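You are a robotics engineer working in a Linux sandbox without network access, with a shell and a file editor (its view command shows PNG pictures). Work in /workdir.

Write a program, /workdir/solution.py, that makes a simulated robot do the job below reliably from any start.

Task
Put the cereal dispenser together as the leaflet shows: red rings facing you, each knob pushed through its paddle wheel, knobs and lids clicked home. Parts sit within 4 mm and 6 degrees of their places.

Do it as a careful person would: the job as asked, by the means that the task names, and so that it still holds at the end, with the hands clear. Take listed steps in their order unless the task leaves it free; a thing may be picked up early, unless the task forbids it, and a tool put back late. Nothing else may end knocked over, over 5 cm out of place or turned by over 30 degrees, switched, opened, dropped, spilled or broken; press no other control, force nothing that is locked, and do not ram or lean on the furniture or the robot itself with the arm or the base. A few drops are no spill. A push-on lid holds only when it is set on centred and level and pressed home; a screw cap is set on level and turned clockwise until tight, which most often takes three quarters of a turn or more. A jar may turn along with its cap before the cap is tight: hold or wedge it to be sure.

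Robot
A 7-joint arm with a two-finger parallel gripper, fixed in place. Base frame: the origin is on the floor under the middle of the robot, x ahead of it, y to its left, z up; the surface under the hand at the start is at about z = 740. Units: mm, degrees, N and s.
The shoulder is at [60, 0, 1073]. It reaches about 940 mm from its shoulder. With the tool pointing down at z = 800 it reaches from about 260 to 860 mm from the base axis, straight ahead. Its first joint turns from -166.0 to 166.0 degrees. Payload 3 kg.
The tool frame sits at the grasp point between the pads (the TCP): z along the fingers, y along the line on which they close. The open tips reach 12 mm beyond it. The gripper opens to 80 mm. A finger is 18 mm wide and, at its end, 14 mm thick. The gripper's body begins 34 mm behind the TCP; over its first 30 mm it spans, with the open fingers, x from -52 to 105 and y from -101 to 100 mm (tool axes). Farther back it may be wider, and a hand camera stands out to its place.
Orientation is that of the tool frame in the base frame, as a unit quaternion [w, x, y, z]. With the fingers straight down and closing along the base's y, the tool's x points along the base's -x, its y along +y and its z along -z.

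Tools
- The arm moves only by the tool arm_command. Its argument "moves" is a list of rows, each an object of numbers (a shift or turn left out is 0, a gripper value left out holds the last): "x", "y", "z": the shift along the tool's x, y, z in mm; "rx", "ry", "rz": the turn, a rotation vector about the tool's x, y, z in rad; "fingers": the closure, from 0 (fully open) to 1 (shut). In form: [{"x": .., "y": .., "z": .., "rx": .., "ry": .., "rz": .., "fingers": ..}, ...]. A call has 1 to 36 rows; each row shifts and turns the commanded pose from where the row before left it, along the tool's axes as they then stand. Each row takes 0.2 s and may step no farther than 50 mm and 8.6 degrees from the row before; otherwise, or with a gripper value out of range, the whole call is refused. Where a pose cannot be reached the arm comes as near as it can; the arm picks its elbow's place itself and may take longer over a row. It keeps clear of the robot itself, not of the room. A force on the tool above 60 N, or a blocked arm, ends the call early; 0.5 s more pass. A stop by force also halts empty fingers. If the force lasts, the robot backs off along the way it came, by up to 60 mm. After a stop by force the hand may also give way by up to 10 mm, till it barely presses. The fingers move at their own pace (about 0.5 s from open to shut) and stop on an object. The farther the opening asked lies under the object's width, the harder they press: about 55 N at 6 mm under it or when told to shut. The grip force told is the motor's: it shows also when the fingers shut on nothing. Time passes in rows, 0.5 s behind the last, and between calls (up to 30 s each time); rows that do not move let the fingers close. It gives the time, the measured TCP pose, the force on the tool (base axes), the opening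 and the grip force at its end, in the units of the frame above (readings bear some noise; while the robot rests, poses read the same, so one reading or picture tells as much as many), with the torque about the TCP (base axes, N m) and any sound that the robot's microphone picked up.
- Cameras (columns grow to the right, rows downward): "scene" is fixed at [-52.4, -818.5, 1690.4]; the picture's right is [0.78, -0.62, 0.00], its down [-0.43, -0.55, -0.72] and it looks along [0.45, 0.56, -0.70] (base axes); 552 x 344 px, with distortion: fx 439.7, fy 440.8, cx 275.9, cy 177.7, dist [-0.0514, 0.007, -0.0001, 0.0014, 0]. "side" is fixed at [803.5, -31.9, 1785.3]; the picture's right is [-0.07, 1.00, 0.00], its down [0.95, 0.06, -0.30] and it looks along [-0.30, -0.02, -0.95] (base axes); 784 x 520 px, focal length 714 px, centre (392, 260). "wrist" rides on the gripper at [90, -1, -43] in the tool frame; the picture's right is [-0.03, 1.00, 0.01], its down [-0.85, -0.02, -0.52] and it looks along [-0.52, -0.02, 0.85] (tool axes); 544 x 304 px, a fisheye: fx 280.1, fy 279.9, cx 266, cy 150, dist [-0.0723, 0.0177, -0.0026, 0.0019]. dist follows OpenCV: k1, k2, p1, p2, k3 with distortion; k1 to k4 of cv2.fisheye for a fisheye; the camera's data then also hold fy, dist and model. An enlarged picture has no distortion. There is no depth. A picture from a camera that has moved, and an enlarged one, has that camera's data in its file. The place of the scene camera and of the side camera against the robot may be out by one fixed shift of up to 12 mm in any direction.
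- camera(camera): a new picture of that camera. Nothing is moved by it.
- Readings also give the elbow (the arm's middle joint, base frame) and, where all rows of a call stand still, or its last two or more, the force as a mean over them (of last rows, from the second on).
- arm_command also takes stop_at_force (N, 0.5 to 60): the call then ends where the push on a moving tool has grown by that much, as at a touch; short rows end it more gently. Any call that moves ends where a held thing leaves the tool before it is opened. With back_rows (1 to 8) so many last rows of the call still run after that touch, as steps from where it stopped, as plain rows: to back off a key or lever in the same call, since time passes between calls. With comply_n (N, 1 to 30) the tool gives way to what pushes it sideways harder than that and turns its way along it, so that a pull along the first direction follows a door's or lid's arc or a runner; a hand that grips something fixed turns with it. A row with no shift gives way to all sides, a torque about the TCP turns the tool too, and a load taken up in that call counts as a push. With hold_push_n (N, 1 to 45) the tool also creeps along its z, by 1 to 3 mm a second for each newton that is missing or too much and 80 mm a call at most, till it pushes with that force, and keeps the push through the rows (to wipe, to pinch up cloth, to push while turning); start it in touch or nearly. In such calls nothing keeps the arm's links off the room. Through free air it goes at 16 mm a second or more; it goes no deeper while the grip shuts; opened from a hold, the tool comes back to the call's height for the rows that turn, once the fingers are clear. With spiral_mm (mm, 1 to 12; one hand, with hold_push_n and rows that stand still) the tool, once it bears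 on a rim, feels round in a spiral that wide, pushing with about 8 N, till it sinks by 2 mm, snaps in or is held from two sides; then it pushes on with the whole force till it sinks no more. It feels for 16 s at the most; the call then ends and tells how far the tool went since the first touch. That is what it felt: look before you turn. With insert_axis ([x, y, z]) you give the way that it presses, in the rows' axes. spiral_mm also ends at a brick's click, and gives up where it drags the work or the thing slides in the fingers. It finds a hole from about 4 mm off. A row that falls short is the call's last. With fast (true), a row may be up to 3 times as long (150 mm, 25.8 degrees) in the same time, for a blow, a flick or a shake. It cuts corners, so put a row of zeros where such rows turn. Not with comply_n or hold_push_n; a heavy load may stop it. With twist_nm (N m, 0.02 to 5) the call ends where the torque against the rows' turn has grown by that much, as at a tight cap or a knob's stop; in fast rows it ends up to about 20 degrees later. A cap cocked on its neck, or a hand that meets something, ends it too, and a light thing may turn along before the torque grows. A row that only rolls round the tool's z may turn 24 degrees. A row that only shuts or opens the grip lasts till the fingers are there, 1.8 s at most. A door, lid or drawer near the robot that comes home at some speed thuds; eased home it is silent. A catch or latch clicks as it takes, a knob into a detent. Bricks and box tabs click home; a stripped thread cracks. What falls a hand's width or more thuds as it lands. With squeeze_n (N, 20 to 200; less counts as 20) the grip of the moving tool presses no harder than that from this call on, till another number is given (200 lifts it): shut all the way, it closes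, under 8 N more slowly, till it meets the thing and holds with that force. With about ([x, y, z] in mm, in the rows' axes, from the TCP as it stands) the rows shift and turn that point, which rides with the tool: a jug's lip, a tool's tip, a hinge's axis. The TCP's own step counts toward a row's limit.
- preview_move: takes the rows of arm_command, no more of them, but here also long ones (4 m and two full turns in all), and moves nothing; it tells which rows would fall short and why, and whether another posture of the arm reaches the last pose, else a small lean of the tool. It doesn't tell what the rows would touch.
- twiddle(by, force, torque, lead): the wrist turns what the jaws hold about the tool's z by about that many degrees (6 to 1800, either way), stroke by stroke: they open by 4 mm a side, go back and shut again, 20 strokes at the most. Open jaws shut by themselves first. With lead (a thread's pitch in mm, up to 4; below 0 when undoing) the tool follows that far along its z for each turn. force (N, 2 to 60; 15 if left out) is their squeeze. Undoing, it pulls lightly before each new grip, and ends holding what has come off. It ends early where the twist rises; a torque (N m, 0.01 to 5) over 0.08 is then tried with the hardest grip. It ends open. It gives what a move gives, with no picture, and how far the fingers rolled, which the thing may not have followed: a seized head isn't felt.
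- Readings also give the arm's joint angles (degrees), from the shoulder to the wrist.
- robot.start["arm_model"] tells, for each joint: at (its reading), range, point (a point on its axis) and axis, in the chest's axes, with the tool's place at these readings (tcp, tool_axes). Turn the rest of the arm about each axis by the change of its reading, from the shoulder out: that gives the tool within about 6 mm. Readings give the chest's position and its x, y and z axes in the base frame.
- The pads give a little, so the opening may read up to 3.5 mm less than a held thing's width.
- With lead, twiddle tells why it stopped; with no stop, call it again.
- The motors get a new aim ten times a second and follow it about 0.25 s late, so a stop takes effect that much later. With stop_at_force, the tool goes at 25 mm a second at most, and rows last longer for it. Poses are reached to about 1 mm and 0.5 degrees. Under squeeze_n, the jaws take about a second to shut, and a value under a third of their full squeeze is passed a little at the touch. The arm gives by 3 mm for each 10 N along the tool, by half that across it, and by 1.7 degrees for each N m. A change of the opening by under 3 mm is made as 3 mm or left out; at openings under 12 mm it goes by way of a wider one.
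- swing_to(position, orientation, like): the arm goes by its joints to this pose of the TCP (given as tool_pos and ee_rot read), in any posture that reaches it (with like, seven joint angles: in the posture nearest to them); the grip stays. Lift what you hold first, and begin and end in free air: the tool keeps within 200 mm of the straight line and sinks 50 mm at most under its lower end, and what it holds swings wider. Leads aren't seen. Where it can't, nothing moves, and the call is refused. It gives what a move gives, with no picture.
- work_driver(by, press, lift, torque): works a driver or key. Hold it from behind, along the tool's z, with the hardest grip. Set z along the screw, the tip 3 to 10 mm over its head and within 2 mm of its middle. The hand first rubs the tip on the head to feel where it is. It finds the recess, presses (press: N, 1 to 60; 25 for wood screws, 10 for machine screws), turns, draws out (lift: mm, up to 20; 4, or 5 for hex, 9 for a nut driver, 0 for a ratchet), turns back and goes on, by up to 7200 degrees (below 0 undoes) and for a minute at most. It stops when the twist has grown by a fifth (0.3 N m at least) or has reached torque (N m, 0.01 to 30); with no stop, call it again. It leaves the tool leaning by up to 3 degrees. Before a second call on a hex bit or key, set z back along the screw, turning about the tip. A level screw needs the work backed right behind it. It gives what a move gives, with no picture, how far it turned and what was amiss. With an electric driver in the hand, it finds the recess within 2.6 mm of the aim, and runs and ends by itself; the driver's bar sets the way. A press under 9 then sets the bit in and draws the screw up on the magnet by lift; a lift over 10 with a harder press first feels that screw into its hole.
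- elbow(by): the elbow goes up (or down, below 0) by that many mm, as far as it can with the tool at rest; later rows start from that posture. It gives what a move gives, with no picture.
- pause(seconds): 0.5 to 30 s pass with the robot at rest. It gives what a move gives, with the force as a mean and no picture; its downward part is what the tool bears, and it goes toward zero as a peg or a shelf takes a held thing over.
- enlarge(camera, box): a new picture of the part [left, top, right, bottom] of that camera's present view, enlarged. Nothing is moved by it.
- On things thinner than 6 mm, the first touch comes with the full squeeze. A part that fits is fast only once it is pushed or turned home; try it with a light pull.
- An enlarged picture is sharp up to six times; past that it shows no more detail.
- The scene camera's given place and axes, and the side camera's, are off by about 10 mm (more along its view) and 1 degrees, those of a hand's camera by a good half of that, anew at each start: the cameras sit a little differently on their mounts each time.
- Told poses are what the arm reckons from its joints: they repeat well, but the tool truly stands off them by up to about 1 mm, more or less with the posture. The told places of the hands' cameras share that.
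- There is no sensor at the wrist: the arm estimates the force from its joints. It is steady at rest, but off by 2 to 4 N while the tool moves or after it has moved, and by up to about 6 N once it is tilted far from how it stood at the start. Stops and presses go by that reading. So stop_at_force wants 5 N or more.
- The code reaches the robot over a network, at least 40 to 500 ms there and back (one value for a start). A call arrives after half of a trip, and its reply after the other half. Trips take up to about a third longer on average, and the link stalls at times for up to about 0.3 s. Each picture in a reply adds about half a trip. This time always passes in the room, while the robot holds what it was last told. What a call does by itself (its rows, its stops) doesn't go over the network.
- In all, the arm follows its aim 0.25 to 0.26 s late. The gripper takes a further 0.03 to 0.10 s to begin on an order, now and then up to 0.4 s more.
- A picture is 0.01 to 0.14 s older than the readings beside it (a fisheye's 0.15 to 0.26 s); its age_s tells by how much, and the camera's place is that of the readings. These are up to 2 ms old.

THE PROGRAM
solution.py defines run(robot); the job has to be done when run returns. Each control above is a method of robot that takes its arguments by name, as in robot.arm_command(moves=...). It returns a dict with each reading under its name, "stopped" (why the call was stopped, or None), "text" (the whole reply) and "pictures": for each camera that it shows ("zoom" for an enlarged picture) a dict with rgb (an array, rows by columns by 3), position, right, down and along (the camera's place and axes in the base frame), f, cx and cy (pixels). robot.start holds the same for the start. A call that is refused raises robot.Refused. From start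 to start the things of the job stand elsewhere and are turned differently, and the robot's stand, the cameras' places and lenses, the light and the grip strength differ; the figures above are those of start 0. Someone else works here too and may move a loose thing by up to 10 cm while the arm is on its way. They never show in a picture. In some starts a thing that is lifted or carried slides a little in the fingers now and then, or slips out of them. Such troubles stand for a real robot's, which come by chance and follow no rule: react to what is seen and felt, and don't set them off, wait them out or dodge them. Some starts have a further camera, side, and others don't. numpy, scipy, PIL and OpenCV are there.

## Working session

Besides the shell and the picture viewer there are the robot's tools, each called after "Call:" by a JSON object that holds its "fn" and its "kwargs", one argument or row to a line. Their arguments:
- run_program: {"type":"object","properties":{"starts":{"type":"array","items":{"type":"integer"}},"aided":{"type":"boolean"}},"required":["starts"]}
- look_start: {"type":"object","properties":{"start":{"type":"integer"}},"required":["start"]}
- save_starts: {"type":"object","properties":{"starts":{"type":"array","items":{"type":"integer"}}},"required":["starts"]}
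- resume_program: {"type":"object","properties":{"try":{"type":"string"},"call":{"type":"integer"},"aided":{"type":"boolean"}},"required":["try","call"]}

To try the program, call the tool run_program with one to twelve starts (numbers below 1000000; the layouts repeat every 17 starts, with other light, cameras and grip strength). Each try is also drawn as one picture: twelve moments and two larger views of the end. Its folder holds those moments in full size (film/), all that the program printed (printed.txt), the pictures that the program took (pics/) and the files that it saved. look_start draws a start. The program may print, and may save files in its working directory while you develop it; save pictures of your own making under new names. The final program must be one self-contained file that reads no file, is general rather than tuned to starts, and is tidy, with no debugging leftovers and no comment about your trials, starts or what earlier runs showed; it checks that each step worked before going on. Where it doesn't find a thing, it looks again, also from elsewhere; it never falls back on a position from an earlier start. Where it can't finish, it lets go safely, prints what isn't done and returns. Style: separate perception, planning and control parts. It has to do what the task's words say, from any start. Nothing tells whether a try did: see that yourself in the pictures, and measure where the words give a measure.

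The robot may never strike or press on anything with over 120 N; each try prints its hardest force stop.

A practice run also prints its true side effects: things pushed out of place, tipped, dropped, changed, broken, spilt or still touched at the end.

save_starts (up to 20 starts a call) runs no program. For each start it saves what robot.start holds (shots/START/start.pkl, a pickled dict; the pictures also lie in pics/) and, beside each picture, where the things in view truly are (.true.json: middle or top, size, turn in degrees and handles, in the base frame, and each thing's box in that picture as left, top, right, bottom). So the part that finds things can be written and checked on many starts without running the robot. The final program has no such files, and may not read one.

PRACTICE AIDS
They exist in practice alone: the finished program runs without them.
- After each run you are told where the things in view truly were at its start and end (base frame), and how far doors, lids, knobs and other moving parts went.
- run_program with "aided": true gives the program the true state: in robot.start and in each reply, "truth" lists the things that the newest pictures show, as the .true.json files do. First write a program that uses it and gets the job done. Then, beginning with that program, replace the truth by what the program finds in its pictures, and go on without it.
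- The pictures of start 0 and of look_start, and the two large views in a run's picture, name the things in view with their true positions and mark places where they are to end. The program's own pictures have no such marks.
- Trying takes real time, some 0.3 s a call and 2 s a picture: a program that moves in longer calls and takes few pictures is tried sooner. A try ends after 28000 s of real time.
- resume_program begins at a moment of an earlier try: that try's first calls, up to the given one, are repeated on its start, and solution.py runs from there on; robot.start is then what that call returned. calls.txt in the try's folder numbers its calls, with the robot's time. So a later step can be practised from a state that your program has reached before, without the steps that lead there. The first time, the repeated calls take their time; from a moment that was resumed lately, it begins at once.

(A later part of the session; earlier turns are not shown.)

```bash
cd /workdir && sed -n 1000,1480p solution.py
```

```text
    def __init__(self, reading):
        model = reading["arm_model"]
        chest = pose(reading["chest position"], np.transpose(reading["chest axes"]))
        self.zero = np.array(model["at"])
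        self.points = carry(chest, model["point"])
        self.axes = unit(np.array(model["axis"]) @ chest[:3, :3].T)
        self.tool = chest @ pose(model["tcp"], np.transpose(model["tool_axes"]))
        self.low, self.high = np.transpose(model["range"]) + np.array([[5], [-5]])
        self.low[1:4], self.high[2:4] = (-62, -55, 36), (55, 169)  # the elbow stays up, neither stretched nor folded

    def forward(self, joints):
        """The tool's pose, and a point and the direction of each joint's axis."""
        link, points, axes = np.eye(4), [], []
        for point, axis, angle in zip(self.points, self.axes, joints - self.zero):
            points.append(carry(link, point))
            axes.append(link[:3, :3] @ axis)
            spin = cv2.Rodrigues(axis * np.radians(angle))[0]
            link = link @ pose(point - spin @ point, spin)
        return link @ self.tool, np.array(points), np.array(axes)

    def posture(self, target):
        """Joint angles that reach the pose, or None."""
        azimuth = bearing(target[:3, 3] - self.points[0])
        middle = (self.low[6] + self.high[6]) / 2
        roll = middle + wrap(azimuth - bearing(target[:3, 1]) + 90 - middle)
        easy = np.clip([azimuth, 10, 0, 115, 0, 55, roll], self.low + 1, self.high - 1)
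        pull = np.array([0.002, 0.002, 0.03, 0.002, 0.01, 0.002, 0.002])

        def misses(joints):
            tool = self.forward(joints)[0]
            twist = cv2.Rodrigues(tool[:3, :3] @ target[:3, :3].T)[0].ravel()
            return np.r_[tool[:3, 3] - target[:3, 3], 200 * twist, pull * (joints - easy)]

        def slopes(joints):
            tool, points, axes = self.forward(joints)
            return np.r_[np.radians(np.c_[np.cross(axes, tool[:3, 3] - points), 200 * axes].T), np.diag(pull)]

        for swivel in (0, 80, -80):
            guess = easy + swivel * np.array([0, 0, 0, 0, 1, 0, 0])
            guess[6] = np.clip(middle + wrap(roll - swivel - middle), self.low[6] + 1, self.high[6] - 1)
            best = least_squares(misses, guess, slopes, (self.low, self.high), ftol=1e-3, max_nfev=50)
            if norm(best.fun[:6]) < 1.0:
                return best.x
            if best.x[3] < self.low[3] + 2:
                break
        return None

    def forearm(self, joints):
        """Balls that cover the forearm and the wrist: their middles and radii."""
        _, points, axes = self.forward(joints)
        wrist, along, across = points[5], axes[4], axes[5]
        last = points[6] + axes[6] * ((wrist - points[6]) @ axes[6])
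        middles = [wrist, wrist + 78 * across, wrist + 80 * across - 75 * along, wrist + 45 * across - 150 * along,
                   wrist - 230 * along, last - 35 * axes[6], last + 25 * axes[6], last + 70 * axes[6]]
        return np.array(middles), np.array([55, 55, 45, 55, 60, 52, 52, 48])


SURVEY_HEIGHT = 410  # of the camera over the table; the hand then passes over everything on it
BACK = shift(z=-40)  # from a grip to where the fingers are clear of the part
HOVER = 45  # from that much higher still, the part is in the middle of the picture


@dataclass(eq=False)
class Grip:
    tool: np.ndarray  # the tool's pose in the part's frame
    width: float  # of the part between the pads
    opening: float  # of the fingers before and after
    drop: float  # how far over its seat the part is let go, where the fingers cannot follow it


@dataclass
class Stroke:
    """A push with the fingertips."""
    tools: list  # the poses through which the tool goes
    opening: float
    outcome: np.ndarray  # about where the part will then lie
    drag: np.ndarray = None  # the way along which the tips then draw the part that they bear on


def grips(kind, scale, for_fitting):
    """The ways to hold a part. There are more of them for only moving it about the table or turning it over."""
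    def grip(spot, yaw, pitch, width, drop=0.0, play=11.0):
        return Grip(hand(scale * np.array(spot), yaw, pitch), scale * width, min(80, scale * width + play), drop)

    others = []
    if kind is STAND:  # by the bridge between its holes
        fitting = [grip((6, 0, 108), yaw, 0, 75) for yaw in (0, 180)]
    elif kind is TRAY:  # by a side wall, short of the shelf, and so low that its weight does not pry the pads apart
        ways = [grip((x, y, (15.8 + abs(pitch) / 11) / scale), 0, pitch, 2.7, play=20)
                for (x, pitch), y in product(((-28, 10), (-38, 0), (-40, -8), (0, -30)), (-98.6, 98.6))]
        fitting, others = ways[:6], ways[6:]
    elif kind is CHUTE:  # across two walls
        fitting = [grip((0, 0, 49), 0, pitch, 56) for pitch in (0, 18, -18, 34, -36)]
        others = [grip((side * x, 0, z), 0, side * pitch, 56) for side in (-1, 1)
                  for x, z, pitch in ((-12, 48, 30), (-12, 48, 60), (-12, 40, 90), (-16, 28, 118), (-16, 26, 152))]
        others.append(grip((0, 0, 25), 0, 180, 56))
    elif kind is WHEEL:  # by its two ends, or by the rim of one
        fitting = [grip((0, 0, 21), 90, 0, 46, drop=6)]
        fitting += [grip((x, 0, 1), 0, pitch, 45, drop=26 + abs(pitch) / 6)
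                    for x, pitch in ((-19, 0), (-19, 18), (-19, 32), (19, -25))]
        others = [grip((-19, 0, 0), 0, pitch, 45) for pitch in (65, 90)]
    elif kind is KNOB:  # by the wing's ends, with the camera over the shaft
        height = 13.8 / scale - 7.8  # the tips must not graze the table as they shut
        fitting = [grip((2, 0, height), 180, 0, 41.5)]
        others = [grip((x, 0, height + abs(pitch) / 10), yaw, pitch, width) for (x, width), (yaw, pitch) in
                  product(((2, 41.5), (33, 7.9)), ((0, 0), (0, -15), (0, -30), (180, 0)))]
    elif kind is HOPPER:  # by a wall, toward the corner over which the hand leans; else by its neck or skirt
        fitting = [grip((np.clip(-0.45 * pitch, -14, 14), y, min(125, 117 + abs(pitch) / 3)), 0, pitch, 2.9, play=14)
                   for y, pitch in product((-41.4, 41.4), (0, 13, -13, 24, -24, 35, -35, 45, -45))]
        others = [grip((-20 * side, 0, 21.5 + pitch / 36), 0, side * pitch, 53)
                  for side, pitch in product((-1, 1), (65, 90, 115))]
        others += [grip((x, 0, 4), 0, pitch, 64.4) for x, pitch in ((0, 180), (-20, 140), (20, -125))]
        others += [grip((-21, y, 130), 0, 43, 2.9, play=14) for y in (-41.4, 41.4)]
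    else:  # a lid, by its handle
        fitting = [grip((0, 0, 27 + abs(pitch) / 12), yaw, pitch, 22.4)
                   for yaw, pitch in product((0, 45), (0, 18, -20, -32))]
    return fitting if for_fitting else [replace(way, drop=0) for way in fitting] + others


def awkwardness(tool, joints):
    """How far the hand is from hanging straight down with its camera toward the robot, and the arm from plain."""
    yaw = wrap(bearing(tool[:3, 1]) - 90 - bearing(tool[:3, 3]))
    return (180 - lean(tool)) / 15 + abs(yaw) / 90 + (abs(joints[2]) + abs(joints[4])) / 20


def strain(place):
    """How far a place on the table is from where the arm works with ease."""
    reach = norm(place[:2, 3])
    return abs(reach - 520) / 3 + 2 * max(420 - reach, 0)


def cheapest(rated):
    """Of some plans, each with its cost before it, the best one that can be done; or None."""
    cost, plan = min(rated, key=itemgetter(0), default=(np.inf, None))
    return plan if cost < np.inf else None


class Planner:
    """Chooses grips, viewpoints and routes that the arm reaches and that keep clear of the work."""

    def __init__(self, reading, scene, vision):
        self.kinematics, self.scene, self.vision = Kinematics(reading), scene, vision
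        self.tried = []  # tool poses that were used before, so that a second attempt differs from the first
        self.barred = []  # tool poses that the arm turned out not to reach
        self.body = np.concatenate([lattice(low, high, 16) for low, high in (
            ((-26, -102, -110), (26, 102, -34)), ((-52, -45, -110), (33, 45, -34)), ((-32, -75, -110), (32, 75, -34)))])
        self.camera = np.r_[lattice((-18, -24, -30), (20, 24, 14), 16), lattice((-55, -20, -90), (20, 20, -30), 25)]

    def arm_balls(self, joints):
        """The tool's pose, and the middles and radii of balls that cover the hand, its camera and the forearm."""
        tool = self.kinematics.forward(joints)[0]
        middles, radii = self.kinematics.forearm(joints)
        points = carry(tool, np.r_[self.body, self.camera + self.vision.told_mount[:3, 3]])
        return tool, np.r_[points, middles], np.r_[np.zeros(len(points)), radii]

    def room(self, joints, opening, part, in_hand=None):
        """The least distance from the arm and its load to the work. The fingers are free to touch the part."""
        tool, middles, radii = self.arm_balls(joints)
        if in_hand is not None:
            load = self.scene.bulk(part.kind, tool @ in_hand)
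            middles, radii = np.r_[middles, load], np.r_[radii, np.zeros(len(load))]
        fingers = [carry(tool @ place, FINGER_BULK.triangles[:, 0]) for place in finger_places(opening)]
        return min(self.scene.distance(np.concatenate(fingers), part).min(),
                   (np.minimum(self.scene.distance(middles, part), middles[:, 2] - self.scene.table) - radii).min())

    def wall_room(self, joints):
        _, middles, radii = self.arm_balls(joints)
        return (self.scene.wall_gap(middles) - radii).min()

    def above(self, tool, height):
        """The pose that much higher and its joint angles, drawn toward the middle of the arm's reach if need be."""
        outward = unit(tool[:3, 3] * (1, 1, 0)) * np.sign(550 - norm(tool[:2, 3]))
        for drawn in (0, 25, 50, 90, 140):
            raised = pose(height * UP + min(drawn, height) * outward) @ tool
            joints = self.kinematics.posture(raised)
            if joints is not None and self.wall_room(joints) > 3:
                return raised, joints
        return None, None

    def cost(self, tool, opening, part):
        """What speaks against coming to this pose and leaving it again; infinite if that cannot be done."""
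        if lean(tool) < 114 or abs(tool[2, 1]) > 0.42 or any(max(gap(tool, other)) < 12 for other in self.barred):
            return np.inf
        joints = self.kinematics.posture(tool)
        if joints is None or abs(joints[2]) > 25:
            return np.inf
        room = min(self.room(joints, opening, part), self.wall_room(joints) - 4)
        ways = map(self.kinematics.posture, (shift(z=HOVER) @ tool, tool @ BACK))
        if room < 1 or any(way is None or self.room(way, opening, part) < 1 for way in ways):
            return np.inf
        middles, radii = self.kinematics.forearm(joints)
        wander = 3 * (abs(joints[2]) - 6)  # an elbow that stands aside drifts farther in straight moves
        if (self.scene.distance(middles, part) - radii).min() < wander or self.above(tool @ BACK, HOVER)[0] is None:
            return np.inf
        overhang = self.scene.overhang(self.arm_balls(joints)[1]).max()
        repeats = sum(max(gap(tool, other)) < 8 for other in self.tried)
        return awkwardness(tool, joints) + max(0, 16 - room) / 3 + max(0, overhang - 30) / 30 + 2 * repeats

    def takings(self, parts, for_fitting):
        """The ways to take up one of some like parts: the cost, the part, the grip and the spin that it is under."""
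        kind = parts[0].kind
        ways = [(self.cost(part.pose @ spun @ grip.tool, grip.opening, part), part, grip, spun)
                for part, grip, spun in product(parts, grips(kind, self.scene.scale, for_fitting), kind.spins)]
        return [way for way in ways if way[0] < np.inf]

    def plan(self, takings, goal, spins_after):
        """Which part to take to the goal, by which grip, and how it is then turned there; or None."""
        plans, giving = [], {}
        for taking, part, grip, spun in takings:
            for spin in spins_after(spun):
                key = part, grip, id(spin)
                if key not in giving:
                    tool = shift(z=grip.drop) @ goal @ spin @ grip.tool
                    giving[key] = self.cost(tool, grip.opening, part) + grip.drop / 8
                plans.append((taking + giving[key], (part, replace(grip, tool=spun @ grip.tool), spin @ inv(spun))))
        return cheapest(plans)

    def plan_fitting(self, parts, seat):
        """A plan for one of some like parts. A chute has to stand, so that its ring is known, and keeps its front."""
        kind, takings = parts[0].kind, self.takings(parts, True)
        if kind is CHUTE:
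            return self.plan([way for way in takings if lean(way[1].pose) < 45], seat, lambda spun: [spun])
        return self.plan(takings, seat, lambda _: [spin for spin in kind.spins if lean(spin) < 1])

    def moves(self, part, lies, count):
        """Plans, each with its goal, for putting the part down in these lies at so many of the best free spots."""
        def demerit(spot):
            room = scene.distance(spot[None, :3, 3], part)[0]
            return strain(spot) - min(room, 140) - 1.5 * min(scene.depth(spot), 150)

        def free_goals(lie, spot):
            yaws = [*(bearing(spot[:, 3]) - 25 - np.arange(0, lie.symmetry, 45)), heading(spot)]
            goals = [scene.laid(lie, spot[:, 3], yaw) for yaw in yaws if lie.steady]
            return [goal for goal in goals if scene.room_for(part, goal) > margin]

        scene, takings = self.scene, self.takings([part], False) if lies else []
        margin = 8 if part.kind is TRAY else 25
        for lie in lies:
            free = filter(None, (free_goals(lie, spot) for spot in sorted(scene.spots, key=demerit)))
            for goal in chain(*islice(free, count)):
                if plan := self.plan(takings, goal, lambda _: part.kind.spins):
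                    yield plan, goal

    def plan_making_room(self, wanted, seat):
        """A move that sets a fallen part up, or frees a hemmed-in one: it or a neighbour goes where another was."""
        def lies_from(part, as_it_is):
            return part.kind.lies[:part.kind.lies.index(scene.lie_of(part)[0]) + as_it_is]

        scene, fallback = self.scene, None
        gaps = {part: scene.distance_to(part, scene.bulk(wanted.kind, wanted.pose)).min() - (part is wanted)
                for part in scene.parts if part.side is None}
        for part in sorted((part for part in gaps if gaps[part] < 120), key=gaps.get):
            for plan, goal in self.moves(part, lies_from(part, True), 6):
                if not fallback and scene.room_for(part, goal) > gaps[part] + 25 and gaps[part] < 60:
                    fallback = plan, goal
                origin, part.pose = part.pose, goal
                helps = self.plan_fitting([wanted], seat) or any(self.moves(wanted, lies_from(wanted, False), 2))
                part.pose = origin
                if helps:
                    return plan, goal
        return fallback

    def plan_tipping(self, lid):
        """A stroke for a lid that lies on its handle, where it is too wide to grip; or None.

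        A tilted lid is lifted over its low edge. Without room for that it is pressed level, from where it can be
        dragged away or pressed down at a better edge.
        """
        def pressing(frame, *path):
            ways = [Stroke([frame @ hand((x * scene.scale, 0, z * scene.scale + 13), yaw) for x, z in path],
                           0, lid.pose) for yaw in range(0, 360, 90)]
            return cheapest((self.cost(way.tools[-1], 0, lid), way) for way in ways)

        scene, (lie, lying) = self.scene, self.scene.lie_of(lid)
        tilted = lie is LID.lies[1]
        levelling = pressing(lying, (-20, 62), (-20, 34)) if tilted else None
        rated = [(30, levelling)]
        for yaw, pitch in product((0, 180, 90, -90), (50, 42, 34)):
            floor = upright(lying[:3, 3], heading(lying) + yaw)
            hinge = floor @ shift(28.3 * scene.scale)
            tips = [carry(turn("y", angle), (-radius * scene.scale, 0, 0))
                    for angle, radius in np.linspace((22, 69), (112, 79), 9)]
            lift = Stroke([hinge @ hand(tip, 180, -pitch) @ shift(-9, 0, -11) for tip in tips], 0,
                          hinge @ shift(55 * scene.scale))
            stroke = pressing(floor, (28, 42), (55, 17)) if not tilted else levelling if yaw else lift
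            if stroke and scene.room_for(lid, lift.outcome) > 3:
                cost = max(self.cost(lift.tools[end], 0, lid) for end in (0, -1)) + (50 - pitch) / 3
                rated.append((cost + scene.off_spots(lift.outcome) / 20 + 5 * (stroke is not lift), stroke))
        return cheapest(rated)

    def plan_toppling(self, knob):
        """A stroke that lays a knob flat, which stands on its wing, toward the side with more room; or None."""
        scene, rated, heights = self.scene, [], self.scene.bulk(KNOB, knob.pose)[:, 2]
        for side, yaw in product((1, -1), range(0, 360, 90)):
            floor = upright((*knob.pose[:2, 3], heights.min()), bearing(side * knob.pose[:3, 2]))
            tools = [floor @ hand((x, 0, np.ptp(heights) - 5), yaw) for x in (-30, 18)]
            outcome = floor @ shift(8, 0, 8) @ turn("y", 90) @ inv(floor) @ knob.pose
            room = min(scene.room_for(knob, shift(z=6) @ outcome), 60)
            cost = max(self.cost(tool, 0, knob) for tool in tools) - room / 4 + 8 * (room == 0)
            rated.append((cost + strain(outcome) / 8, Stroke(tools, 0, outcome)))
        return cheapest(rated)

    def plan_dragging(self, part):
        """A stroke that bears on a low part, which cannot be gripped where it lies, and draws it into the open."""
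        def demerit(drag):
            place = pose(drag) @ part.pose
            if any(scene.room_for(part, pose(share * drag) @ part.pose) <= 0 for share in (0.4, 0.7, 1)):
                return np.inf
            return (strain(place) - min(scene.room_for(part, place), 140) + scene.off_spots(place) / 2) / 8

        scene, rated = self.scene, []
        middle, top = scene.middle(part), scene.top(part)
        drags = sorted(((demerit(drag), drag) for drag in circle(90, 0, 16)), key=itemgetter(0))[:3]
        for yaw, pitch in product(range(0, 360, 30), (0, 15, -15, 30, 45)) if top < scene.table + 100 else ():
            tools = [hand((*middle[:2], z), yaw, pitch) for z in (top + 20, max(scene.table + 14, top - 18))]
            if (cost := self.cost(tools[1], 0, part)) < np.inf:
                rated += [(worth + max(cost, self.cost(pose(drag) @ tools[1], 0, part)),
                           Stroke(tools, 0, pose(drag) @ part.pose, drag)) for worth, drag in drags]
        return cheapest(rated)

    def is_free(self, tool, opening):
        joints = self.kinematics.posture(tool)
        if joints is None or self.wall_room(joints) < 25:
            return False
        return self.room(joints, opening, self.scene.held, self.scene.in_hand) > 25

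    def viewpoint(self, point, yaw, slant, height):
        """A pose with the camera at that height over the table, looking at the point along yaw and slanted."""
        mount, outward = self.vision.mount, bearing(point)
        tilt = np.degrees(np.arctan2(-mount[0, 2], mount[2, 2]))
        easy_slant = np.degrees(np.arctan2(norm(point[:2]) - 420, height))
        for easing, rise in product(np.linspace(0, 1, 9), (0, 60, 120)):
            tool = hand((0, 0, 0), yaw + easing * wrap(outward - yaw), slant + easing * (easy_slant - slant) - tilt)
            camera = tool @ mount
            distance = (point[2] - self.scene.table - height - rise) / camera[2, 2]
            tool[:3, 3] = point - carry(camera, (0, 0, distance))
            if norm((tool @ mount)[:2, 3]) > 295 and self.is_free(tool, 80):
                return tool
        return None

    def view_past_load(self, target, tool, opening):
        """A pose from which the held part hides little of the target, with a free level way to above the given one."""
        scene, mount, rated = self.scene, self.vision.mount, []
        blockers = [(FINGER_BULK, inv(mount) @ place) for place in finger_places(opening)]
        blockers.append((scene.held.kind.shape, scene.sized(inv(mount) @ scene.in_hand)))
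        for offset in product(range(-140, 141, 35), range(-140, 141, 35), (55, 95, 135)):
            seen = scene.sized(inv(pose(offset) @ tool @ mount) @ target.pose)
            share = Sight(self.vision.whole, target.kind.shape, None, blockers).share_in_view(seen)
            rated.append((share - (norm(offset) / 260) ** 2, pose(offset) @ tool))
        for _, view in sorted(rated, key=itemgetter(0), reverse=True):
            ends = [self.kinematics.posture(end) for end in (view, shift(z=view[2, 3] - tool[2, 3]) @ tool)]
            if ends[1] is not None and self.is_free(view, opening) and self.room_between(*ends, opening) > 10:
                return view
        raise Setback(f"the {target.kind.name} cannot be seen from anywhere")

    def inboard(self, tool, joints):
        """The pose and joint angles, drawn in from the wall and from behind the kit, so that the hand can swing."""
        scene = self.scene
        behind = scene.behind_kit(tool) - 50 if scene.held or tool[2, 3] < scene.table + 340 else 0
        lacking = np.maximum((behind, 200 - scene.wall_gap(tool[:3, 3]), 0), 0)
        drawn = pose(-scene.wall[:3, :3] @ lacking) @ tool
        posture = self.kinematics.posture(drawn) if lacking.any() else None
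        return (tool, joints) if posture is None else (drawn, posture)

    def room_between(self, one, other, opening):
        """The least distance to the work on the way from one posture to the other; less what a long swing may stray."""
        return min(self.room(joints, opening, self.scene.held, self.scene.in_hand)
                   - 0.6 * np.abs(joints - [one, other])[:, :4].max(1).min() for joints in sweep(one, other, 3))

    def can_swing(self, one, other, opening, margin):
        return (min(map(self.wall_room, sweep(one, other, 3))) > margin - 7
                and self.room_between(one, other, opening) > margin)

    def unwinding(self, tool, joints, opening):
        """A higher pose and its plain posture, to which an arm with its elbow wound aside can swing; or None."""
        margin = min(16, self.room(joints, opening, self.scene.held, self.scene.in_hand) - 3)
        for height, yaw in product((60, 130, 200, 280), (0, 35, -35, 70, -70, 120, -120, 180)):
            raised, posture = self.above(upright(tool[:3, 3], yaw) @ pose(axes=tool[:3, :3]), height)
            if raised is not None and abs(posture[2]) < 8 and self.can_swing(joints, posture, opening, max(margin, 2)):
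                return raised, posture
        return None

    def climb(self, tool, joints, height, opening):
        """The pose that much higher and its joint angles. If there is room, a load goes in from the table's edge."""
        inward = np.clip(170 - self.scene.depth(tool), 0, height) * self.scene.wall[:3, 0]
        for share in (1, 0.5) if self.scene.held and norm(inward) > 10 else ():
            raised, posture = self.above(pose(share * inward) @ tool, height)
            if raised is not None and self.can_swing(joints, posture, opening, 22):
                return raised, posture
        return self.above(tool, height)

    def route(self, start, joints, target, opening):
        """Four poses with their joint angles: above the start, before and after the swing, and above the target."""
        for height in min(start[2, 3], target[2, 3]) + np.arange(0, 480, 30):
            rise = height - start[2, 3]
            first = self.climb(start, joints, rise, opening) if rise > 1 else (start, joints)
            last = self.above(target, max(0, height - target[2, 3]))
            if first[0] is None or last[0] is None:
                continue
            before, after = self.inboard(*first), self.inboard(*last)
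            if (self.can_swing(before[1], after[1], opening, 22)
                    and self.room_between(first[1], before[1], opening) > 22
                    and self.room_between(after[1], last[1], opening) > 22):
                return first, before, after, last
        raise Setback("there is no free way for the arm")


# ======================================================================================================
# Control
# ======================================================================================================

class Setback(Exception):
    """A step did not go as planned."""


class OutOfReach(Setback):
    """The arm cannot do what was planned; nothing has been touched."""


def rows_between(start, end, pace):
    """The rows of a straight move, by pace mm a row."""
    step = step_between(start, end)
    count = max(1, int(np.ceil(max(norm(step[:3]) / pace, norm(step[3:]) / min(8.0, pace)))))
    rows = []
    for done in range(count):
        way = nudge(step * done / count)[:3, :3].T @ step[:3]
        row = np.r_[way, np.radians(step[3:])] / count
        rows.append(dict(zip(("x", "y", "z", "rx", "ry", "rz"), row.tolist())))
    return rows


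class Arm:
    """Moves the tool to poses in the base frame. It tracks the commanded pose, from which rows are counted."""

    def __init__(self, robot):
        self.robot = robot
        self.clicked = False  # whether something has clicked home since the last part was taken up
        self._note(robot.start)
        self.aim = self.pose.copy()

    def _note(self, reply):
        axes = Rotation.from_quat(np.roll(reply["ee_rot"], -1)).as_matrix()
        self.pose = pose(reply["tool_pos"], axes)
        self.joints = np.array(reply["joint angles"])
        self.force = np.array(reply["contact_force"])
        self.opening = reply["width"]
        self.clicked |= any(sound in reply["text"] for sound in ("snap", "click"))
        self.rested = False
        return not reply["stopped"]

    def reaches(self, stops):
        """Whether straight moves through these poses are within reach. Nothing is moved."""
        rows = [row for leg in zip([self.aim, *stops], stops) for row in rows_between(*leg, 15)]
        return "fall short" not in self.robot.preview_move(moves=rows)["text"]

    def move(self, target, pace=30.0, **options):
        """Goes straight to the pose, by pace mm a row. Tells whether it got there without being stopped."""
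        rows = rows_between(self.aim, target, pace)
        arrived = all(self._note(self.robot.arm_command(moves=rows[first:first + 36], **options))
                      for first in range(0, len(rows), 36))
        distance, angle = gap(self.pose, target)
        on_course = arrived and distance < 3 + 0.6 * norm(self.force) and angle < 5
        self.aim = target.copy() if on_course and "comply_n" not in options else self.pose.copy()
        return arrived and distance < 15 + 0.5 * norm(self.force)

    def come_free(self, target):
        """Leaves a contact, in which the arm gave way by an unknown amount, and counts on from where it ends."""
        arrived = self.move(target)
        self.aim = self.pose.copy()
        return arrived

    def swing(self, target, joints):
        """Goes to the pose by the joints, into the given posture."""
        quaternion = np.roll(Rotation.from_matrix(target[:3, :3]).as_quat(), 1)
        arrived = self._note(self.robot.swing_to(position=target[:3, 3].tolist(), orientation=quaternion.tolist(),
                                                 like=joints.tolist()))
        self.aim = target.copy() if arrived else self.pose.copy()
        return arrived

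    def feel_in(self, direction, force):
```

```bash
cd /workdir && sed -n 1481,2042p solution.py | cut -c1-125 | head -c 29500
```

```text
        """Feels for a seat in a spiral while pushing along the direction."""
        axis = (self.aim[:3, :3].T @ direction).tolist()
        self._note(self.robot.arm_command(moves=[{"z": 0}] * 4, hold_push_n=force, spiral_mm=4, insert_axis=axis))
        self.aim = self.pose.copy()

    def set_fingers(self, opening):
        self._note(self.robot.arm_command(moves=[{"fingers": float(np.clip(1 - opening / 80, 0, 1))}]))

    def grasp(self):
        """Shuts the fingers gently, lest a grazing tip jar the arm, then firmly. Tells whether nothing stopped them."""
        return all(self._note(self.robot.arm_command(moves=[{"fingers": 1}], squeeze_n=force)) for force in (20, 200))

    def rest(self):
        """Lets the arm settle, so that pictures and forces are those of the pose that it tells."""
        if not self.rested:
            self._note(self.robot.pause(seconds=0.5))
            self.rested = True


class Handler:
    """Takes the hand along planned routes and handles parts, checking each move by sight and touch."""

    def __init__(self, arm, scene, vision, planner):
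        self.arm, self.scene, self.vision, self.planner = arm, scene, vision, planner
        self.grip = None  # by which the held part was taken
        self.origin = None  # where it stood

    def go(self, target, pace=30.0, **options):
        """A straight move through free air."""
        if max(gap(self.arm.aim, target)) > 0.05:
            self.expect(self.arm.move(target, pace, **options), "the arm was stopped on its way")

    def creep(self, target):
        """A straight move close to the work, which a touch ends."""
        self.go(target, pace=5, stop_at_force=8)

    def back_off(self):
        """Lifts the held part, or draws the empty fingers back. A folded arm that meets its base leans away from it."""
        arm = self.arm
        target = shift(z=HOVER) @ arm.aim if self.scene.held else arm.aim @ BACK
        arrived = arm.move(target, pace=15)
        if gap(arm.pose, target)[0] > 8 and arm.joints[3] > 160:
            pivot = upright(arm.aim[:3, 3], bearing(arm.aim[:3, 3]))
            arm.move(pivot @ turn("y", 25) @ inv(pivot) @ arm.aim, pace=4)
            arrived = arm.move(shift(z=HOVER) @ arm.aim, pace=15)
        self.expect(arrived, "the arm was stopped on its way")

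    def swing(self, target, joints):
        """A move by the joints through free air; in short stages if the arm finds no way in one."""
        arm = self.arm
        try:
            self.expect(arm.swing(target, joints), "the arm was stopped on its way")
        except arm.robot.Refused:
            for stage in sweep(arm.joints, joints, 20)[1:]:
                with suppress(arm.robot.Refused):
                    self.expect(arm.swing(self.planner.kinematics.forward(stage)[0], stage), "the arm was stopped")
            self.go(target)

    def travel(self, target):
        """Goes up, across and down. Straight moves may wind the elbow aside, so the swing is checked from there."""
        arm, planner = self.arm, self.planner
        for _ in range(12):
            first, before, after, last = planner.route(arm.aim, arm.joints, target, arm.opening)
            winds_on = abs(arm.joints[2]) > 20 and before[0] is not arm.aim
            if winds_on and (way := planner.unwinding(arm.aim, arm.joints, arm.opening)):
                self.swing(*way)
            else:
                self.go(first[0])
                self.go(before[0])
            if planner.can_swing(arm.joints, after[1], arm.opening, 16):
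                break
        else:
            raise Setback("there is no free way for the arm")
        self.swing(*after)
        self.go(last[0], stop_at_force=12)
        self.go(target, stop_at_force=12)

    def hover(self, tool, height=HOVER):
        raised, _ = self.planner.above(tool, height)
        self.expect(raised is not None, "the arm does not reach there")
        self.travel(raised)

    def look_at(self, point, yaw=0.0, slant=24.0, height=SURVEY_HEIGHT):
        """Points the camera at a place, turned by yaw from looking outward. Tells whether it could."""
        view = self.planner.viewpoint(point, bearing(point) + yaw, slant, height)
        if view is not None:
            self.travel(view)
        return view is not None

    def check_hold(self):
        scene, part = self.scene, self.scene.held
        if part and self.arm.opening < self.grip.width / 2:
            part.pose = self.arm.pose @ scene.in_hand
            scene.held = scene.in_hand = None
            scene.let_fall(part)
            raise Setback(f"the {part.kind.name} slipped out of the fingers")

    def expect(self, condition, otherwise):
        self.check_hold()
        if not condition:
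            raise Setback(otherwise)

    def check_reach(self, tool, approach):
        """Asks the arm whether it gets down to the pose and up again. If not, that pose is not planned again."""
        if not self.arm.reaches([approach, tool, shift(z=HOVER) @ tool]):
            self.planner.barred.append(tool)
            raise OutOfReach("the arm does not reach there")

    def sight(self, part):
        seen = self.vision.track_held() if part is self.scene.held else self.vision.track(part, FINE)
        self.expect(seen, f"the {part.kind.name} is not where it was")

    def pick(self, part, grip):
        arm, scene = self.arm, self.scene
        self.planner.tried.append(part.pose @ grip.tool)
        arm.set_fingers(80)
        self.hover(part.pose @ grip.tool @ BACK)
        self.sight(part)
        self.check_reach(part.pose @ grip.tool, part.pose @ grip.tool @ BACK)
        arm.set_fingers(grip.opening)
        self.creep(part.pose @ grip.tool @ BACK)
        self.sight(part)
        arm.move(part.pose @ grip.tool, pace=3, stop_at_force=8)
        short = step_between(arm.pose, part.pose @ grip.tool)[:3]
        self.grip, self.origin, arm.clicked = grip, part.pose, False
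        least, most = max(grip.width / 2, 0.96 * grip.width - 3.5), 1.04 * grip.width + 1.6
        if not (norm(short) < 4 and arm.grasp() and least < arm.opening < most):
            raise Setback(f"the fingers missed the {part.kind.name}")
        scene.held, scene.in_hand = part, pose(short * (1, 0, 1)) @ inv(grip.tool)
        self.back_off()

    def poke(self, part, stroke):
        """Takes the fingers through a stroke against the part, unless they meet something firm."""
        arm, before = self.arm, part.pose
        self.planner.tried.append(stroke.tools[0])
        arm.set_fingers(80)
        self.hover(stroke.tools[0] @ BACK)
        self.sight(part)
        tools = [part.pose @ inv(before) @ tool for tool in stroke.tools]
        self.check_reach(tools[0], tools[0] @ BACK)
        arm.set_fingers(stroke.opening)
        self.creep(tools[0] @ BACK)
        all(arm.move(tool, pace=2.5, stop_at_force=18) for tool in tools)
        if stroke.drag is not None:
            arm.move(pose(stroke.drag) @ arm.aim, pace=3, hold_push_n=7)
        part.pose = stroke.outcome
        self.back_off()

    def bring(self, side, turned):
        """Carries the held part over its seat and looks at the part that takes it. Gives the pose of the seat."""
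        scene, part = self.scene, self.scene.held
        host, tool = scene.host(part.kind, side), scene.seat(part.kind, side) @ turned @ inv(scene.in_hand)
        self.travel(self.planner.view_past_load(host, tool, self.arm.opening))
        self.sight(host)
        self.sight(part)
        return scene.seat(part.kind, side) @ turned

    def hold_at(self, place):
        """Takes the held part to that pose, and makes sure by sight that it is there."""
        scene = self.scene
        self.creep(place @ inv(scene.in_hand))
        self.sight(scene.held)
        self.creep(place @ inv(scene.in_hand))

    def lower(self, goal, depth):
        """Lines the held part up over a seat of that depth and sets it in; anew if it catches on the rim."""
        arm, scene = self.arm, self.scene
        height = (arm.aim @ scene.in_hand)[2, 3] - goal[2, 3]
        self.creep(shift(z=max(height, depth + 25)) @ goal @ inv(scene.in_hand))
        for _ in range(3):
            self.hold_at(shift(z=depth + 8) @ goal)
            lined_up = arm.aim
            if self.set_in(goal, 3.5):
                return
            self.go(shift(z=lined_up[2, 3] - arm.aim[2, 3]) @ arm.aim, pace=5)
        raise Setback(f"the {scene.held.kind.name} does not go into its seat")

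    def set_in(self, goal, tolerance):
        """Takes the held part down to its seat, giving way to the rim. Tells whether it got there.

        If it stops short, it feels for the seat. A look then tells whether the part went in or gave in the fingers.
        """
        arm, scene, kind, tool = self.arm, self.scene, self.scene.held.kind, goal @ inv(self.scene.in_hand)
        lag = 0.6 * (arm.aim[:2, 3] - arm.pose[:2, 3])  # the share of the arm's error that lasts through a move
        self.go(shift(*lag, -2) @ arm.aim)
        arm.move(shift(*lag, 0 if self.grip.drop else -2.5) @ tool, pace=3, stop_at_force=12, comply_n=3)
        self.check_hold()
        if arm.pose[2, 3] > tool[2, 3] + tolerance:
            arm.feel_in(-UP, 12)
            self.check_hold()
        elif not self.grip.drop:
            return True
        self.vision.track_held()
        heights = (scene.bulk(kind, arm.pose @ scene.in_hand) - scene.bulk(kind, goal))[:, 2]
        return arm.clicked or heights.mean() < tolerance and heights.max() < tolerance + 2

    def slide_in(self, direction, depth):
        """Pushes the held part that far along the direction, too lightly to shift the work. Tells whether it went."""
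        arm, end = self.arm, self.arm.aim[:3, 3] @ direction + depth
        for _ in range(2):
            arm.move(pose((end - arm.pose[:3, 3] @ direction) * direction) @ arm.aim, pace=2, stop_at_force=6)
            self.check_hold()
            if arm.pose[:3, 3] @ direction > end - 6:
                return True
        return False

    def press_home(self, direction, forces):
        """Pushes the held part along the direction, harder each time, until it clicks."""
        arm = self.arm
        for force in forces:
            if not arm.clicked:
                arm.move(pose((3 + 0.45 * (force + arm.force @ direction)) * direction) @ arm.aim, pace=2,
                         stop_at_force=max(6, force + arm.force @ direction))
                self.check_hold()
        arm.move(arm.pose, pace=4)

    def tap_home(self, direction):
        """Pushes briskly, so that work which slides under a slow push is backed by its own mass."""
        arm = self.arm
        for run_up, beyond in ((12, 5), (20, 8), (25, 10)):
            if not arm.clicked:
                touching = arm.aim
                self.go(pose(-run_up * direction) @ touching, pace=4)
                arm.move(pose(beyond * direction) @ touching, pace=45)
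                self.check_hold()
                arm.move(arm.pose, pace=4)

    def release(self):
        scene = self.scene
        scene.held.pose = self.arm.pose @ scene.in_hand
        scene.held = scene.in_hand = None
        self.arm.set_fingers(self.grip.opening)

    def put_down(self, goal):
        """Sets the held part on the table. A hand that is still over that place goes straight down."""
        arm, scene, part, planned = self.arm, self.scene, self.scene.held, goal @ self.grip.tool
        self.planner.tried.append(planned)
        if max(gap(arm.aim, shift(z=arm.aim[2, 3] - planned[2, 3]) @ planned)) > 5:
            self.hover(planned, 60)
        if goal is not self.origin:
            self.check_reach(planned, shift(z=30) @ planned)
        self.vision.track_held()
        tool = goal @ inv(scene.in_hand)
        self.creep(shift(z=30) @ tool)
        arm.move(shift(z=-6) @ tool, pace=3, stop_at_force=8 + max(0, -arm.force[2]))
        self.check_hold()
        self.release()
        part.pose = goal
        self.back_off()

    def set_down_here(self):
        """Lowers the held part onto whatever is under it, and lets go."""
        arm = self.arm
        arm.move(shift(z=self.scene.table - arm.aim[2, 3]) @ arm.aim, pace=5, stop_at_force=8 + max(0, -arm.force[2]))
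        self.release()
        self.back_off()

    def empty_hand(self):
        """Puts back what the hand holds, and takes it up from the work."""
        if not self.scene.held and self.grip and self.arm.opening < self.grip.opening - 3:
            self.arm.set_fingers(self.grip.opening)
        with suppress(Setback):
            self.back_off()
        if self.scene.held:
            self.put_down(self.origin)
        raised, _ = self.planner.above(self.arm.aim, max(0, self.scene.table + 260 - self.arm.aim[2, 3]))
        if raised is not None:
            self.arm.move(raised, pace=15)


# ======================================================================================================
# The job
# ======================================================================================================

PATIENCE = 7  # setbacks at one step after which the job is given up


class Job:
    def __init__(self, robot):
        self.arm, self.scene = Arm(robot), Scene()
        self.vision = Vision(robot, self.arm, self.scene)
        self.planner = Planner(robot.start, self.scene, self.vision)
        self.handler = Handler(self.arm, self.scene, self.vision, self.planner)
        self.troubles = Setback, robot.Refused
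        self.stand = None

    # ------------------------------------------------------------------------------------------ finding

    def survey(self, spots, yaw=0.0):
        """Whole pictures of these spots on the table."""
        self.arm.set_fingers(14)
        return [self.vision.snap() for x, y in spots if self.handler.look_at(np.array([x, y, self.scene.table]), yaw)]

    def survey_along_wall(self):
        """Whole pictures from close to the wall, from where a pale part beside it shows against the table."""
        wall = self.scene.wall
        spots = carry(wall, [(inv(wall)[0, 3] + ahead, -150, 0) for ahead in (520, 700, 880)])
        return [self.vision.snap() for spot in spots if self.handler.look_at(spot, heading(wall) - bearing(spot))]

    def find_stand(self):
        for reach in (520, 640, 420):
            pictures = self.survey([(reach, y) for y in (-180, 60, 300)])
            of_fingers = [self.vision.snap_fingers()]
            self.arm.set_fingers(60)
            of_fingers.append(self.vision.snap_fingers())
            self.arm.set_fingers(80)
            stand = Part(STAND, plan_matches(self.vision.views(pictures), STAND, STAND.lies[0], self.scene, 1)[0][1], 0)
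            for yaw, slant, height in ((-55, 40, 290), (0, 42, 330), (75, 30, 320), (170, 22, 350)):
                if self.handler.look_at(carry(stand.pose, (0, 0, 58)), yaw, slant, height):
                    pictures.append(self.vision.snap_part(stand))
            if self.vision.calibrate(stand, pictures, of_fingers):
                self.stand = stand
                self.scene.parts.append(stand)
                self.scene.bound([carry(stand.pose, circle(450, 0))])
                return
        raise Setback("the stand was not found")

    def find_stand_again(self):
        self.arm.set_fingers(80)
        if not any(self.handler.look_at(self.scene.middle(self.stand), yaw, 35) and self.vision.track_stand(self.stand)
                   for yaw in (0, 50, -50)):
            raise Setback("the stand was not found")

    def find_parts(self):
        """Looks for the loose parts where they were last, then searches the table until none is missing."""
        scene = self.scene
        known = [part for part in scene.parts if part.side is None]
        scene.parts = [part for part in scene.parts if part.side is not None]
        last_seen = [part.pose[:2, 3] for part in known if not self.adopt(replace(part))]
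        spots = np.array([(150, 380), (0, 320), (-170, 300), (-170, 0), (-170, -260), (0, -240)])
        for yaw, wider in ((0, 1.0), (30, 1.3), (-30, 0.7)):
            if not scene.missing():
                break
            pictures = self.survey([*last_seen, *self.stand.pose[:2, 3] + wider * spots], yaw)
            if len(scene.parts) == 1:
                scene.wall = table_end(self.vision.views(pictures), self.stand.pose[:3, 3])
            elif HOPPER in scene.missing():
                pictures += self.survey_along_wall()
            for kind in sorted(scene.missing(), key=lambda kind: -np.ptp(kind.bulk[:, 2])):
                for part in self.vision.candidates(kind, pictures, fallen=bool(known or yaw))[:5]:
                    self.adopt(part)
        scene.note_layout()
        if scene.missing():
            raise Setback("not found: " + ", ".join(kind.name for kind in scene.missing()))

    def adopt(self, part):
        """Adds a thing to the known parts if a closer look shows that it is a missing one. Tells whether it did."""
        scene = self.scene
        wanted = part.kind in scene.missing() and scene.may_hold(part.kind, scene.middle(part))
        if wanted and self.confirm(part) and scene.may_hold(part.kind, scene.middle(part)):
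            scene.parts.append(part)
        return part in scene.parts

    def confirm(self, part, again=True):
        """Looks at a loose part from two sides, and round a standing chute until its ring shows.

        If the part turns out to lie well off the middle of the pictures, they are taken again.
        """
        middle, top = self.scene.middle(part), self.scene.top(part) - self.scene.table
        looks = (self.vision.snap_part(part, 1.3) for yaw in (-55, 15, 100, -125, 170)
                 if self.handler.look_at(middle, yaw, 30, max(340, top + 220)))
        pictures = list(islice(looks, 2))
        if not (pictures and self.vision.identify(part, pictures)):
            return False
        if again and norm(self.scene.middle(part) - middle) > 30:
            return self.confirm(part, again=False)
        if part.kind is CHUTE and lean(part.pose) < 45:
            return self.vision.face_ring(part, chain(pictures, looks))
        return True

    # ------------------------------------------------------------------------------------------ the steps

    def turn_stand(self):
        """Turns the stand's front toward the robot, above its neighbours and clear of what is behind it."""
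        handler, stand = self.handler, self.stand
        plan = self.planner.plan_fitting([stand], stand.pose @ turn("z", 180))
        handler.expect(plan, "the stand cannot be reached")
        handler.pick(stand, plan[1])
        aloft = handler.origin @ shift(110, 0, 60)
        for yaw in (0, 180):
            handler.travel(aloft @ turn("z", yaw) @ inv(self.scene.in_hand))
        handler.put_down(handler.origin @ turn("z", 180))
        self.find_stand_again()

    def fit_tray(self, side, turned):
        """Sets the tray between the rails, half way in, and slides it home with the open fingers."""
        arm, handler, scene, stand = self.arm, self.handler, self.scene, self.stand
        handler.travel(stand.pose @ shift(-130, 0, 150) @ turned @ handler.grip.tool)
        handler.sight(stand)
        goal = scene.seat(TRAY, side) @ shift(-50 * scene.scale) @ turned
        back, under_shelf = pose(-70 * stand.pose[:3, 0]), shift(z=56 * scene.scale) @ goal @ inv(scene.in_hand)
        handler.creep(back @ under_shelf)
        handler.creep(under_shelf)
        handler.expect(handler.set_in(goal, 7), "the crumb tray does not go between the rails")
        handler.release()
        handler.expect(arm.come_free(pose(30 * UP - 15 * stand.pose[:3, 0]) @ arm.aim), "the fingers caught the tray")
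        arm.set_fingers(80)
        pusher = stand.pose @ hand((-64 * scene.scale - 11, 0, 16 * scene.scale + 19), 0, 20)
        handler.go(shift(z=25) @ back @ pusher)
        handler.creep(back @ pusher)
        arm.move(pose(2 * stand.pose[:3, 0]) @ pusher, pace=4, stop_at_force=7)
        went_home = gap(arm.pose, pusher)[0] < 9
        handler.go(pose(-26 * stand.pose[:3, 0] + 20 * UP) @ arm.aim)
        handler.expect(went_home, "the crumb tray does not slide home")

    def fit_chute(self, side, turned):
        self.handler.lower(self.handler.bring(side, turned), 20)
        self.handler.release()

    def fit_wheel(self, side, turned):
        """A wheel that is let go high up may wedge, so it is evened down with a finger on each end."""
        arm, handler, scene = self.arm, self.handler, self.scene
        goal, drop = handler.bring(side, turned), handler.grip.drop
        aside = 0.025 * (goal @ handler.grip.tool - goal)[:2, 3]  # the free end, which could tip it, gets more play
        handler.lower(shift(*aside, drop) @ goal, 37 - drop)
        handler.go(shift(z=1) @ arm.aim)
        handler.release()
        if drop > 10:
            handler.back_off()
            arm.set_fingers(32 * scene.scale)
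            pusher = scene.seat(WHEEL, side) @ hand((0, 0, 22.5 * scene.scale + 9), 90)
            handler.hover(pusher)
            arm.move(pusher, pace=3, stop_at_force=8)

    def fit_knob(self, side, turned):
        """The height of the tip is the least certain, so a knob that does not go in is tried higher and lower."""
        arm, handler, scene = self.arm, self.handler, self.scene
        goal = handler.bring(side, turned)
        ahead, length = goal[:3, 0], 50.4 * scene.scale
        handler.go(goal @ shift(-length - 20, 0, 45) @ inv(scene.in_hand))
        for rise in (0.5, 3, -2):
            handler.hold_at(goal @ shift(-length - 12, 0, rise))
            outside = arm.aim
            if went_in := handler.slide_in(ahead, length + 12):
                handler.press_home(ahead, [11])
                handler.tap_home(ahead)
            if arm.clicked:
                handler.release()
                return
            handler.go(pose((outside[:3, 3] - arm.aim[:3, 3]) @ ahead * ahead) @ arm.aim, pace=4)
            handler.expect(not went_in, "the knob does not click home")
        raise Setback("the knob does not go through its wheel")

    def fit_hopper(self, side, turned):
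        self.handler.lower(self.handler.bring(side, turned), 8)
        self.handler.release()

    def fit_lid(self, side, turned):
        handler = self.handler
        handler.lower(shift(z=2) @ handler.bring(side, turned), 7)
        handler.press_home(-UP, (20, 35, 50, 52, 52))
        handler.expect(self.arm.clicked, "the lid does not click home")
        handler.release()

    def rearrange(self, part, seat):
        """Turns a fallen part over, or moves it or a neighbour aside. Tells whether there was a way to."""
        handler, planner = self.handler, self.planner
        on_handle = part.kind is LID and lean(part.pose) > 90
        on_wing = part.kind is KNOB and abs(lean(part.pose) - 90) < 25
        stroke = planner.plan_tipping(part) if on_handle else planner.plan_toppling(part) if on_wing else None
        if not (stroke or on_handle) and (move := planner.plan_making_room(part, seat)):
            (part, grip, turned), spot = move
            handler.pick(part, grip)
            handler.put_down(spot @ turned)
        elif stroke := stroke or planner.plan_dragging(part):
            handler.poke(part, stroke)
        else:
            return False
        self.arm.set_fingers(80)
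        handler.expect(self.confirm(part), f"the {part.kind.name} is not where it was put")
        return True

    def fetch(self, kind, seat):
        """Takes up a part for that seat, and gives how it will be turned there. What is out of reach is sought anew."""
        loose = self.scene.of_kind(kind, [None])
        for _ in range(10):
            with suppress(OutOfReach):
                if plan := self.planner.plan_fitting(loose, seat):
                    self.handler.pick(*plan[:2])
                    return plan[2]
                if not any(self.rearrange(part, seat) for part in loose):
                    break
        self.scene.parts = [part for part in self.scene.parts if part not in loose]
        raise Setback(f"the {kind.name} cannot be reached")

    def sits(self, part):
        """Looks from up to three sides whether a part is in its seat."""
        middle, height = self.scene.middle(part), self.scene.top(part) - self.scene.table + 220
        return any(self.handler.look_at(middle, yaw, 20, height) and self.vision.is_seated(part)
                   for yaw in (0, 60, -60))

    def install(self, kind, side):
        handler, scene = self.handler, self.scene
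        clicks = kind in (KNOB, LID)
        for part, spin in product(scene.of_kind(kind, [None]), kind.spins[:1] if kind is CHUTE else kind.spins):
            if not clicks and max(gap(part.pose @ spin, scene.seat(kind, side))) < 3:
                part.pose, part.side = scene.seat(kind, side), side
                return
        turned = self.fetch(kind, scene.seat(kind, side) @ shift(-50 * (kind is TRAY)))
        part = scene.held
        {TRAY: self.fit_tray, CHUTE: self.fit_chute, WHEEL: self.fit_wheel, KNOB: self.fit_knob,
         HOPPER: self.fit_hopper, LID: self.fit_lid}[kind](side, turned)
        stand_slid = kind is KNOB and gap(part.pose, scene.seat(kind, side))[0] > 2.5
        part.pose, part.side = scene.seat(kind, side), side
        handler.back_off()
        handler.hover(self.arm.aim)
        self.arm.set_fingers(80)
        if stand_slid:
            self.find_stand_again()
        if not (clicks or self.vision.is_seated(part) or self.sits(part)):
            part.side = None
            raise Setback(f"the {kind.name} is not in its place")

    # ------------------------------------------------------------------------------------------ the whole

    def still_to_do(self):
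        sides = {STAND: [0], TRAY: [0], KNOB: [1, -1], LID: [1, -1]}
        return [(kind, side) for kind in KINDS for side in sides.get(kind, [-1, 1])
                if not self.scene.of_kind(kind, [side])]

    def take_stock(self):
        """Finds the stand and the parts. A hopper that is no longer on its chute counts as loose again."""
        self.find_stand_again() if self.stand else self.find_stand()
        for hopper in self.scene.of_kind(HOPPER, [-1, 1]):
            if not self.scene.of_kind(LID, [hopper.side]) and not self.sits(hopper):
                hopper.side = None
        self.find_parts()

    def assemble(self):
        """Takes the leaflet's steps. After a setback it empties the hand, looks at everything again and goes on."""
        setbacks = Counter()
        while self.still_to_do() and max(setbacks.values(), default=0) < PATIENCE:
            try:
                if setbacks:
                    self.handler.empty_hand()
                self.take_stock()
                if self.stand.pose[:2, 0] @ self.stand.pose[:2, 3] < 0:
                    self.turn_stand()
                for kind, side in self.still_to_do():
                    self.install(kind, side)
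            except self.troubles as trouble:
                print(f"Setback: {trouble}.")
                setbacks[len(self.still_to_do())] += 1

    def finish(self):
        """Lets go, takes the hand clear of the work, and tells what is not done."""
        with suppress(*self.troubles):
            self.handler.empty_hand()
        with suppress(*self.troubles):
            if self.scene.held:
                self.handler.set_down_here()
            self.handler.travel(hand((380, 0, self.scene.table + 430)))
        left = [kind.name + ("", " (left)", " (right)")[side] for kind, side in self.still_to_do()]
        print("Not done: " + ", ".join(left) + "." if left else "The dispenser is put together.")


def run(robot):
    job = Job(robot)
    try:
        job.assemble()
    finally:
        job.finish()
```

```bash
cd /workdir && cmp solution.py runs/081_start270/solution.py && echo "solution.py is the file that was run" && python -c "import solution; print(callable(solution.run))" && for d in runs/081_*; do echo "$d: $(grep Setback $d/printed.txt | sed 's/Setback: //' | tr '\n' ' ')"; done
```

```text
solution.py is the file that was run
True
runs/081_start270: the stand slipped out of the fingers. the stand is not where it was. the lid slipped out of the fingers. the arm was stopped on its way. 
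runs/081_start271: 
runs/081_start272: the wing knob is not where it was. 
runs/081_start273: the wing knob slipped out of the fingers. the lid slipped out of the fingers. 
runs/081_start274: 
runs/081_start275: 
runs/081_start276: the hopper slipped out of the fingers. 
runs/081_start277: the wing knob slipped out of the fingers. 
runs/081_start278: the wing knob is not where it was. 
runs/081_start279: the hopper is not where it was. 
runs/081_start280: the chute slipped out of the fingers. 
runs/081_start281: the wing knob is not where it was. 
```

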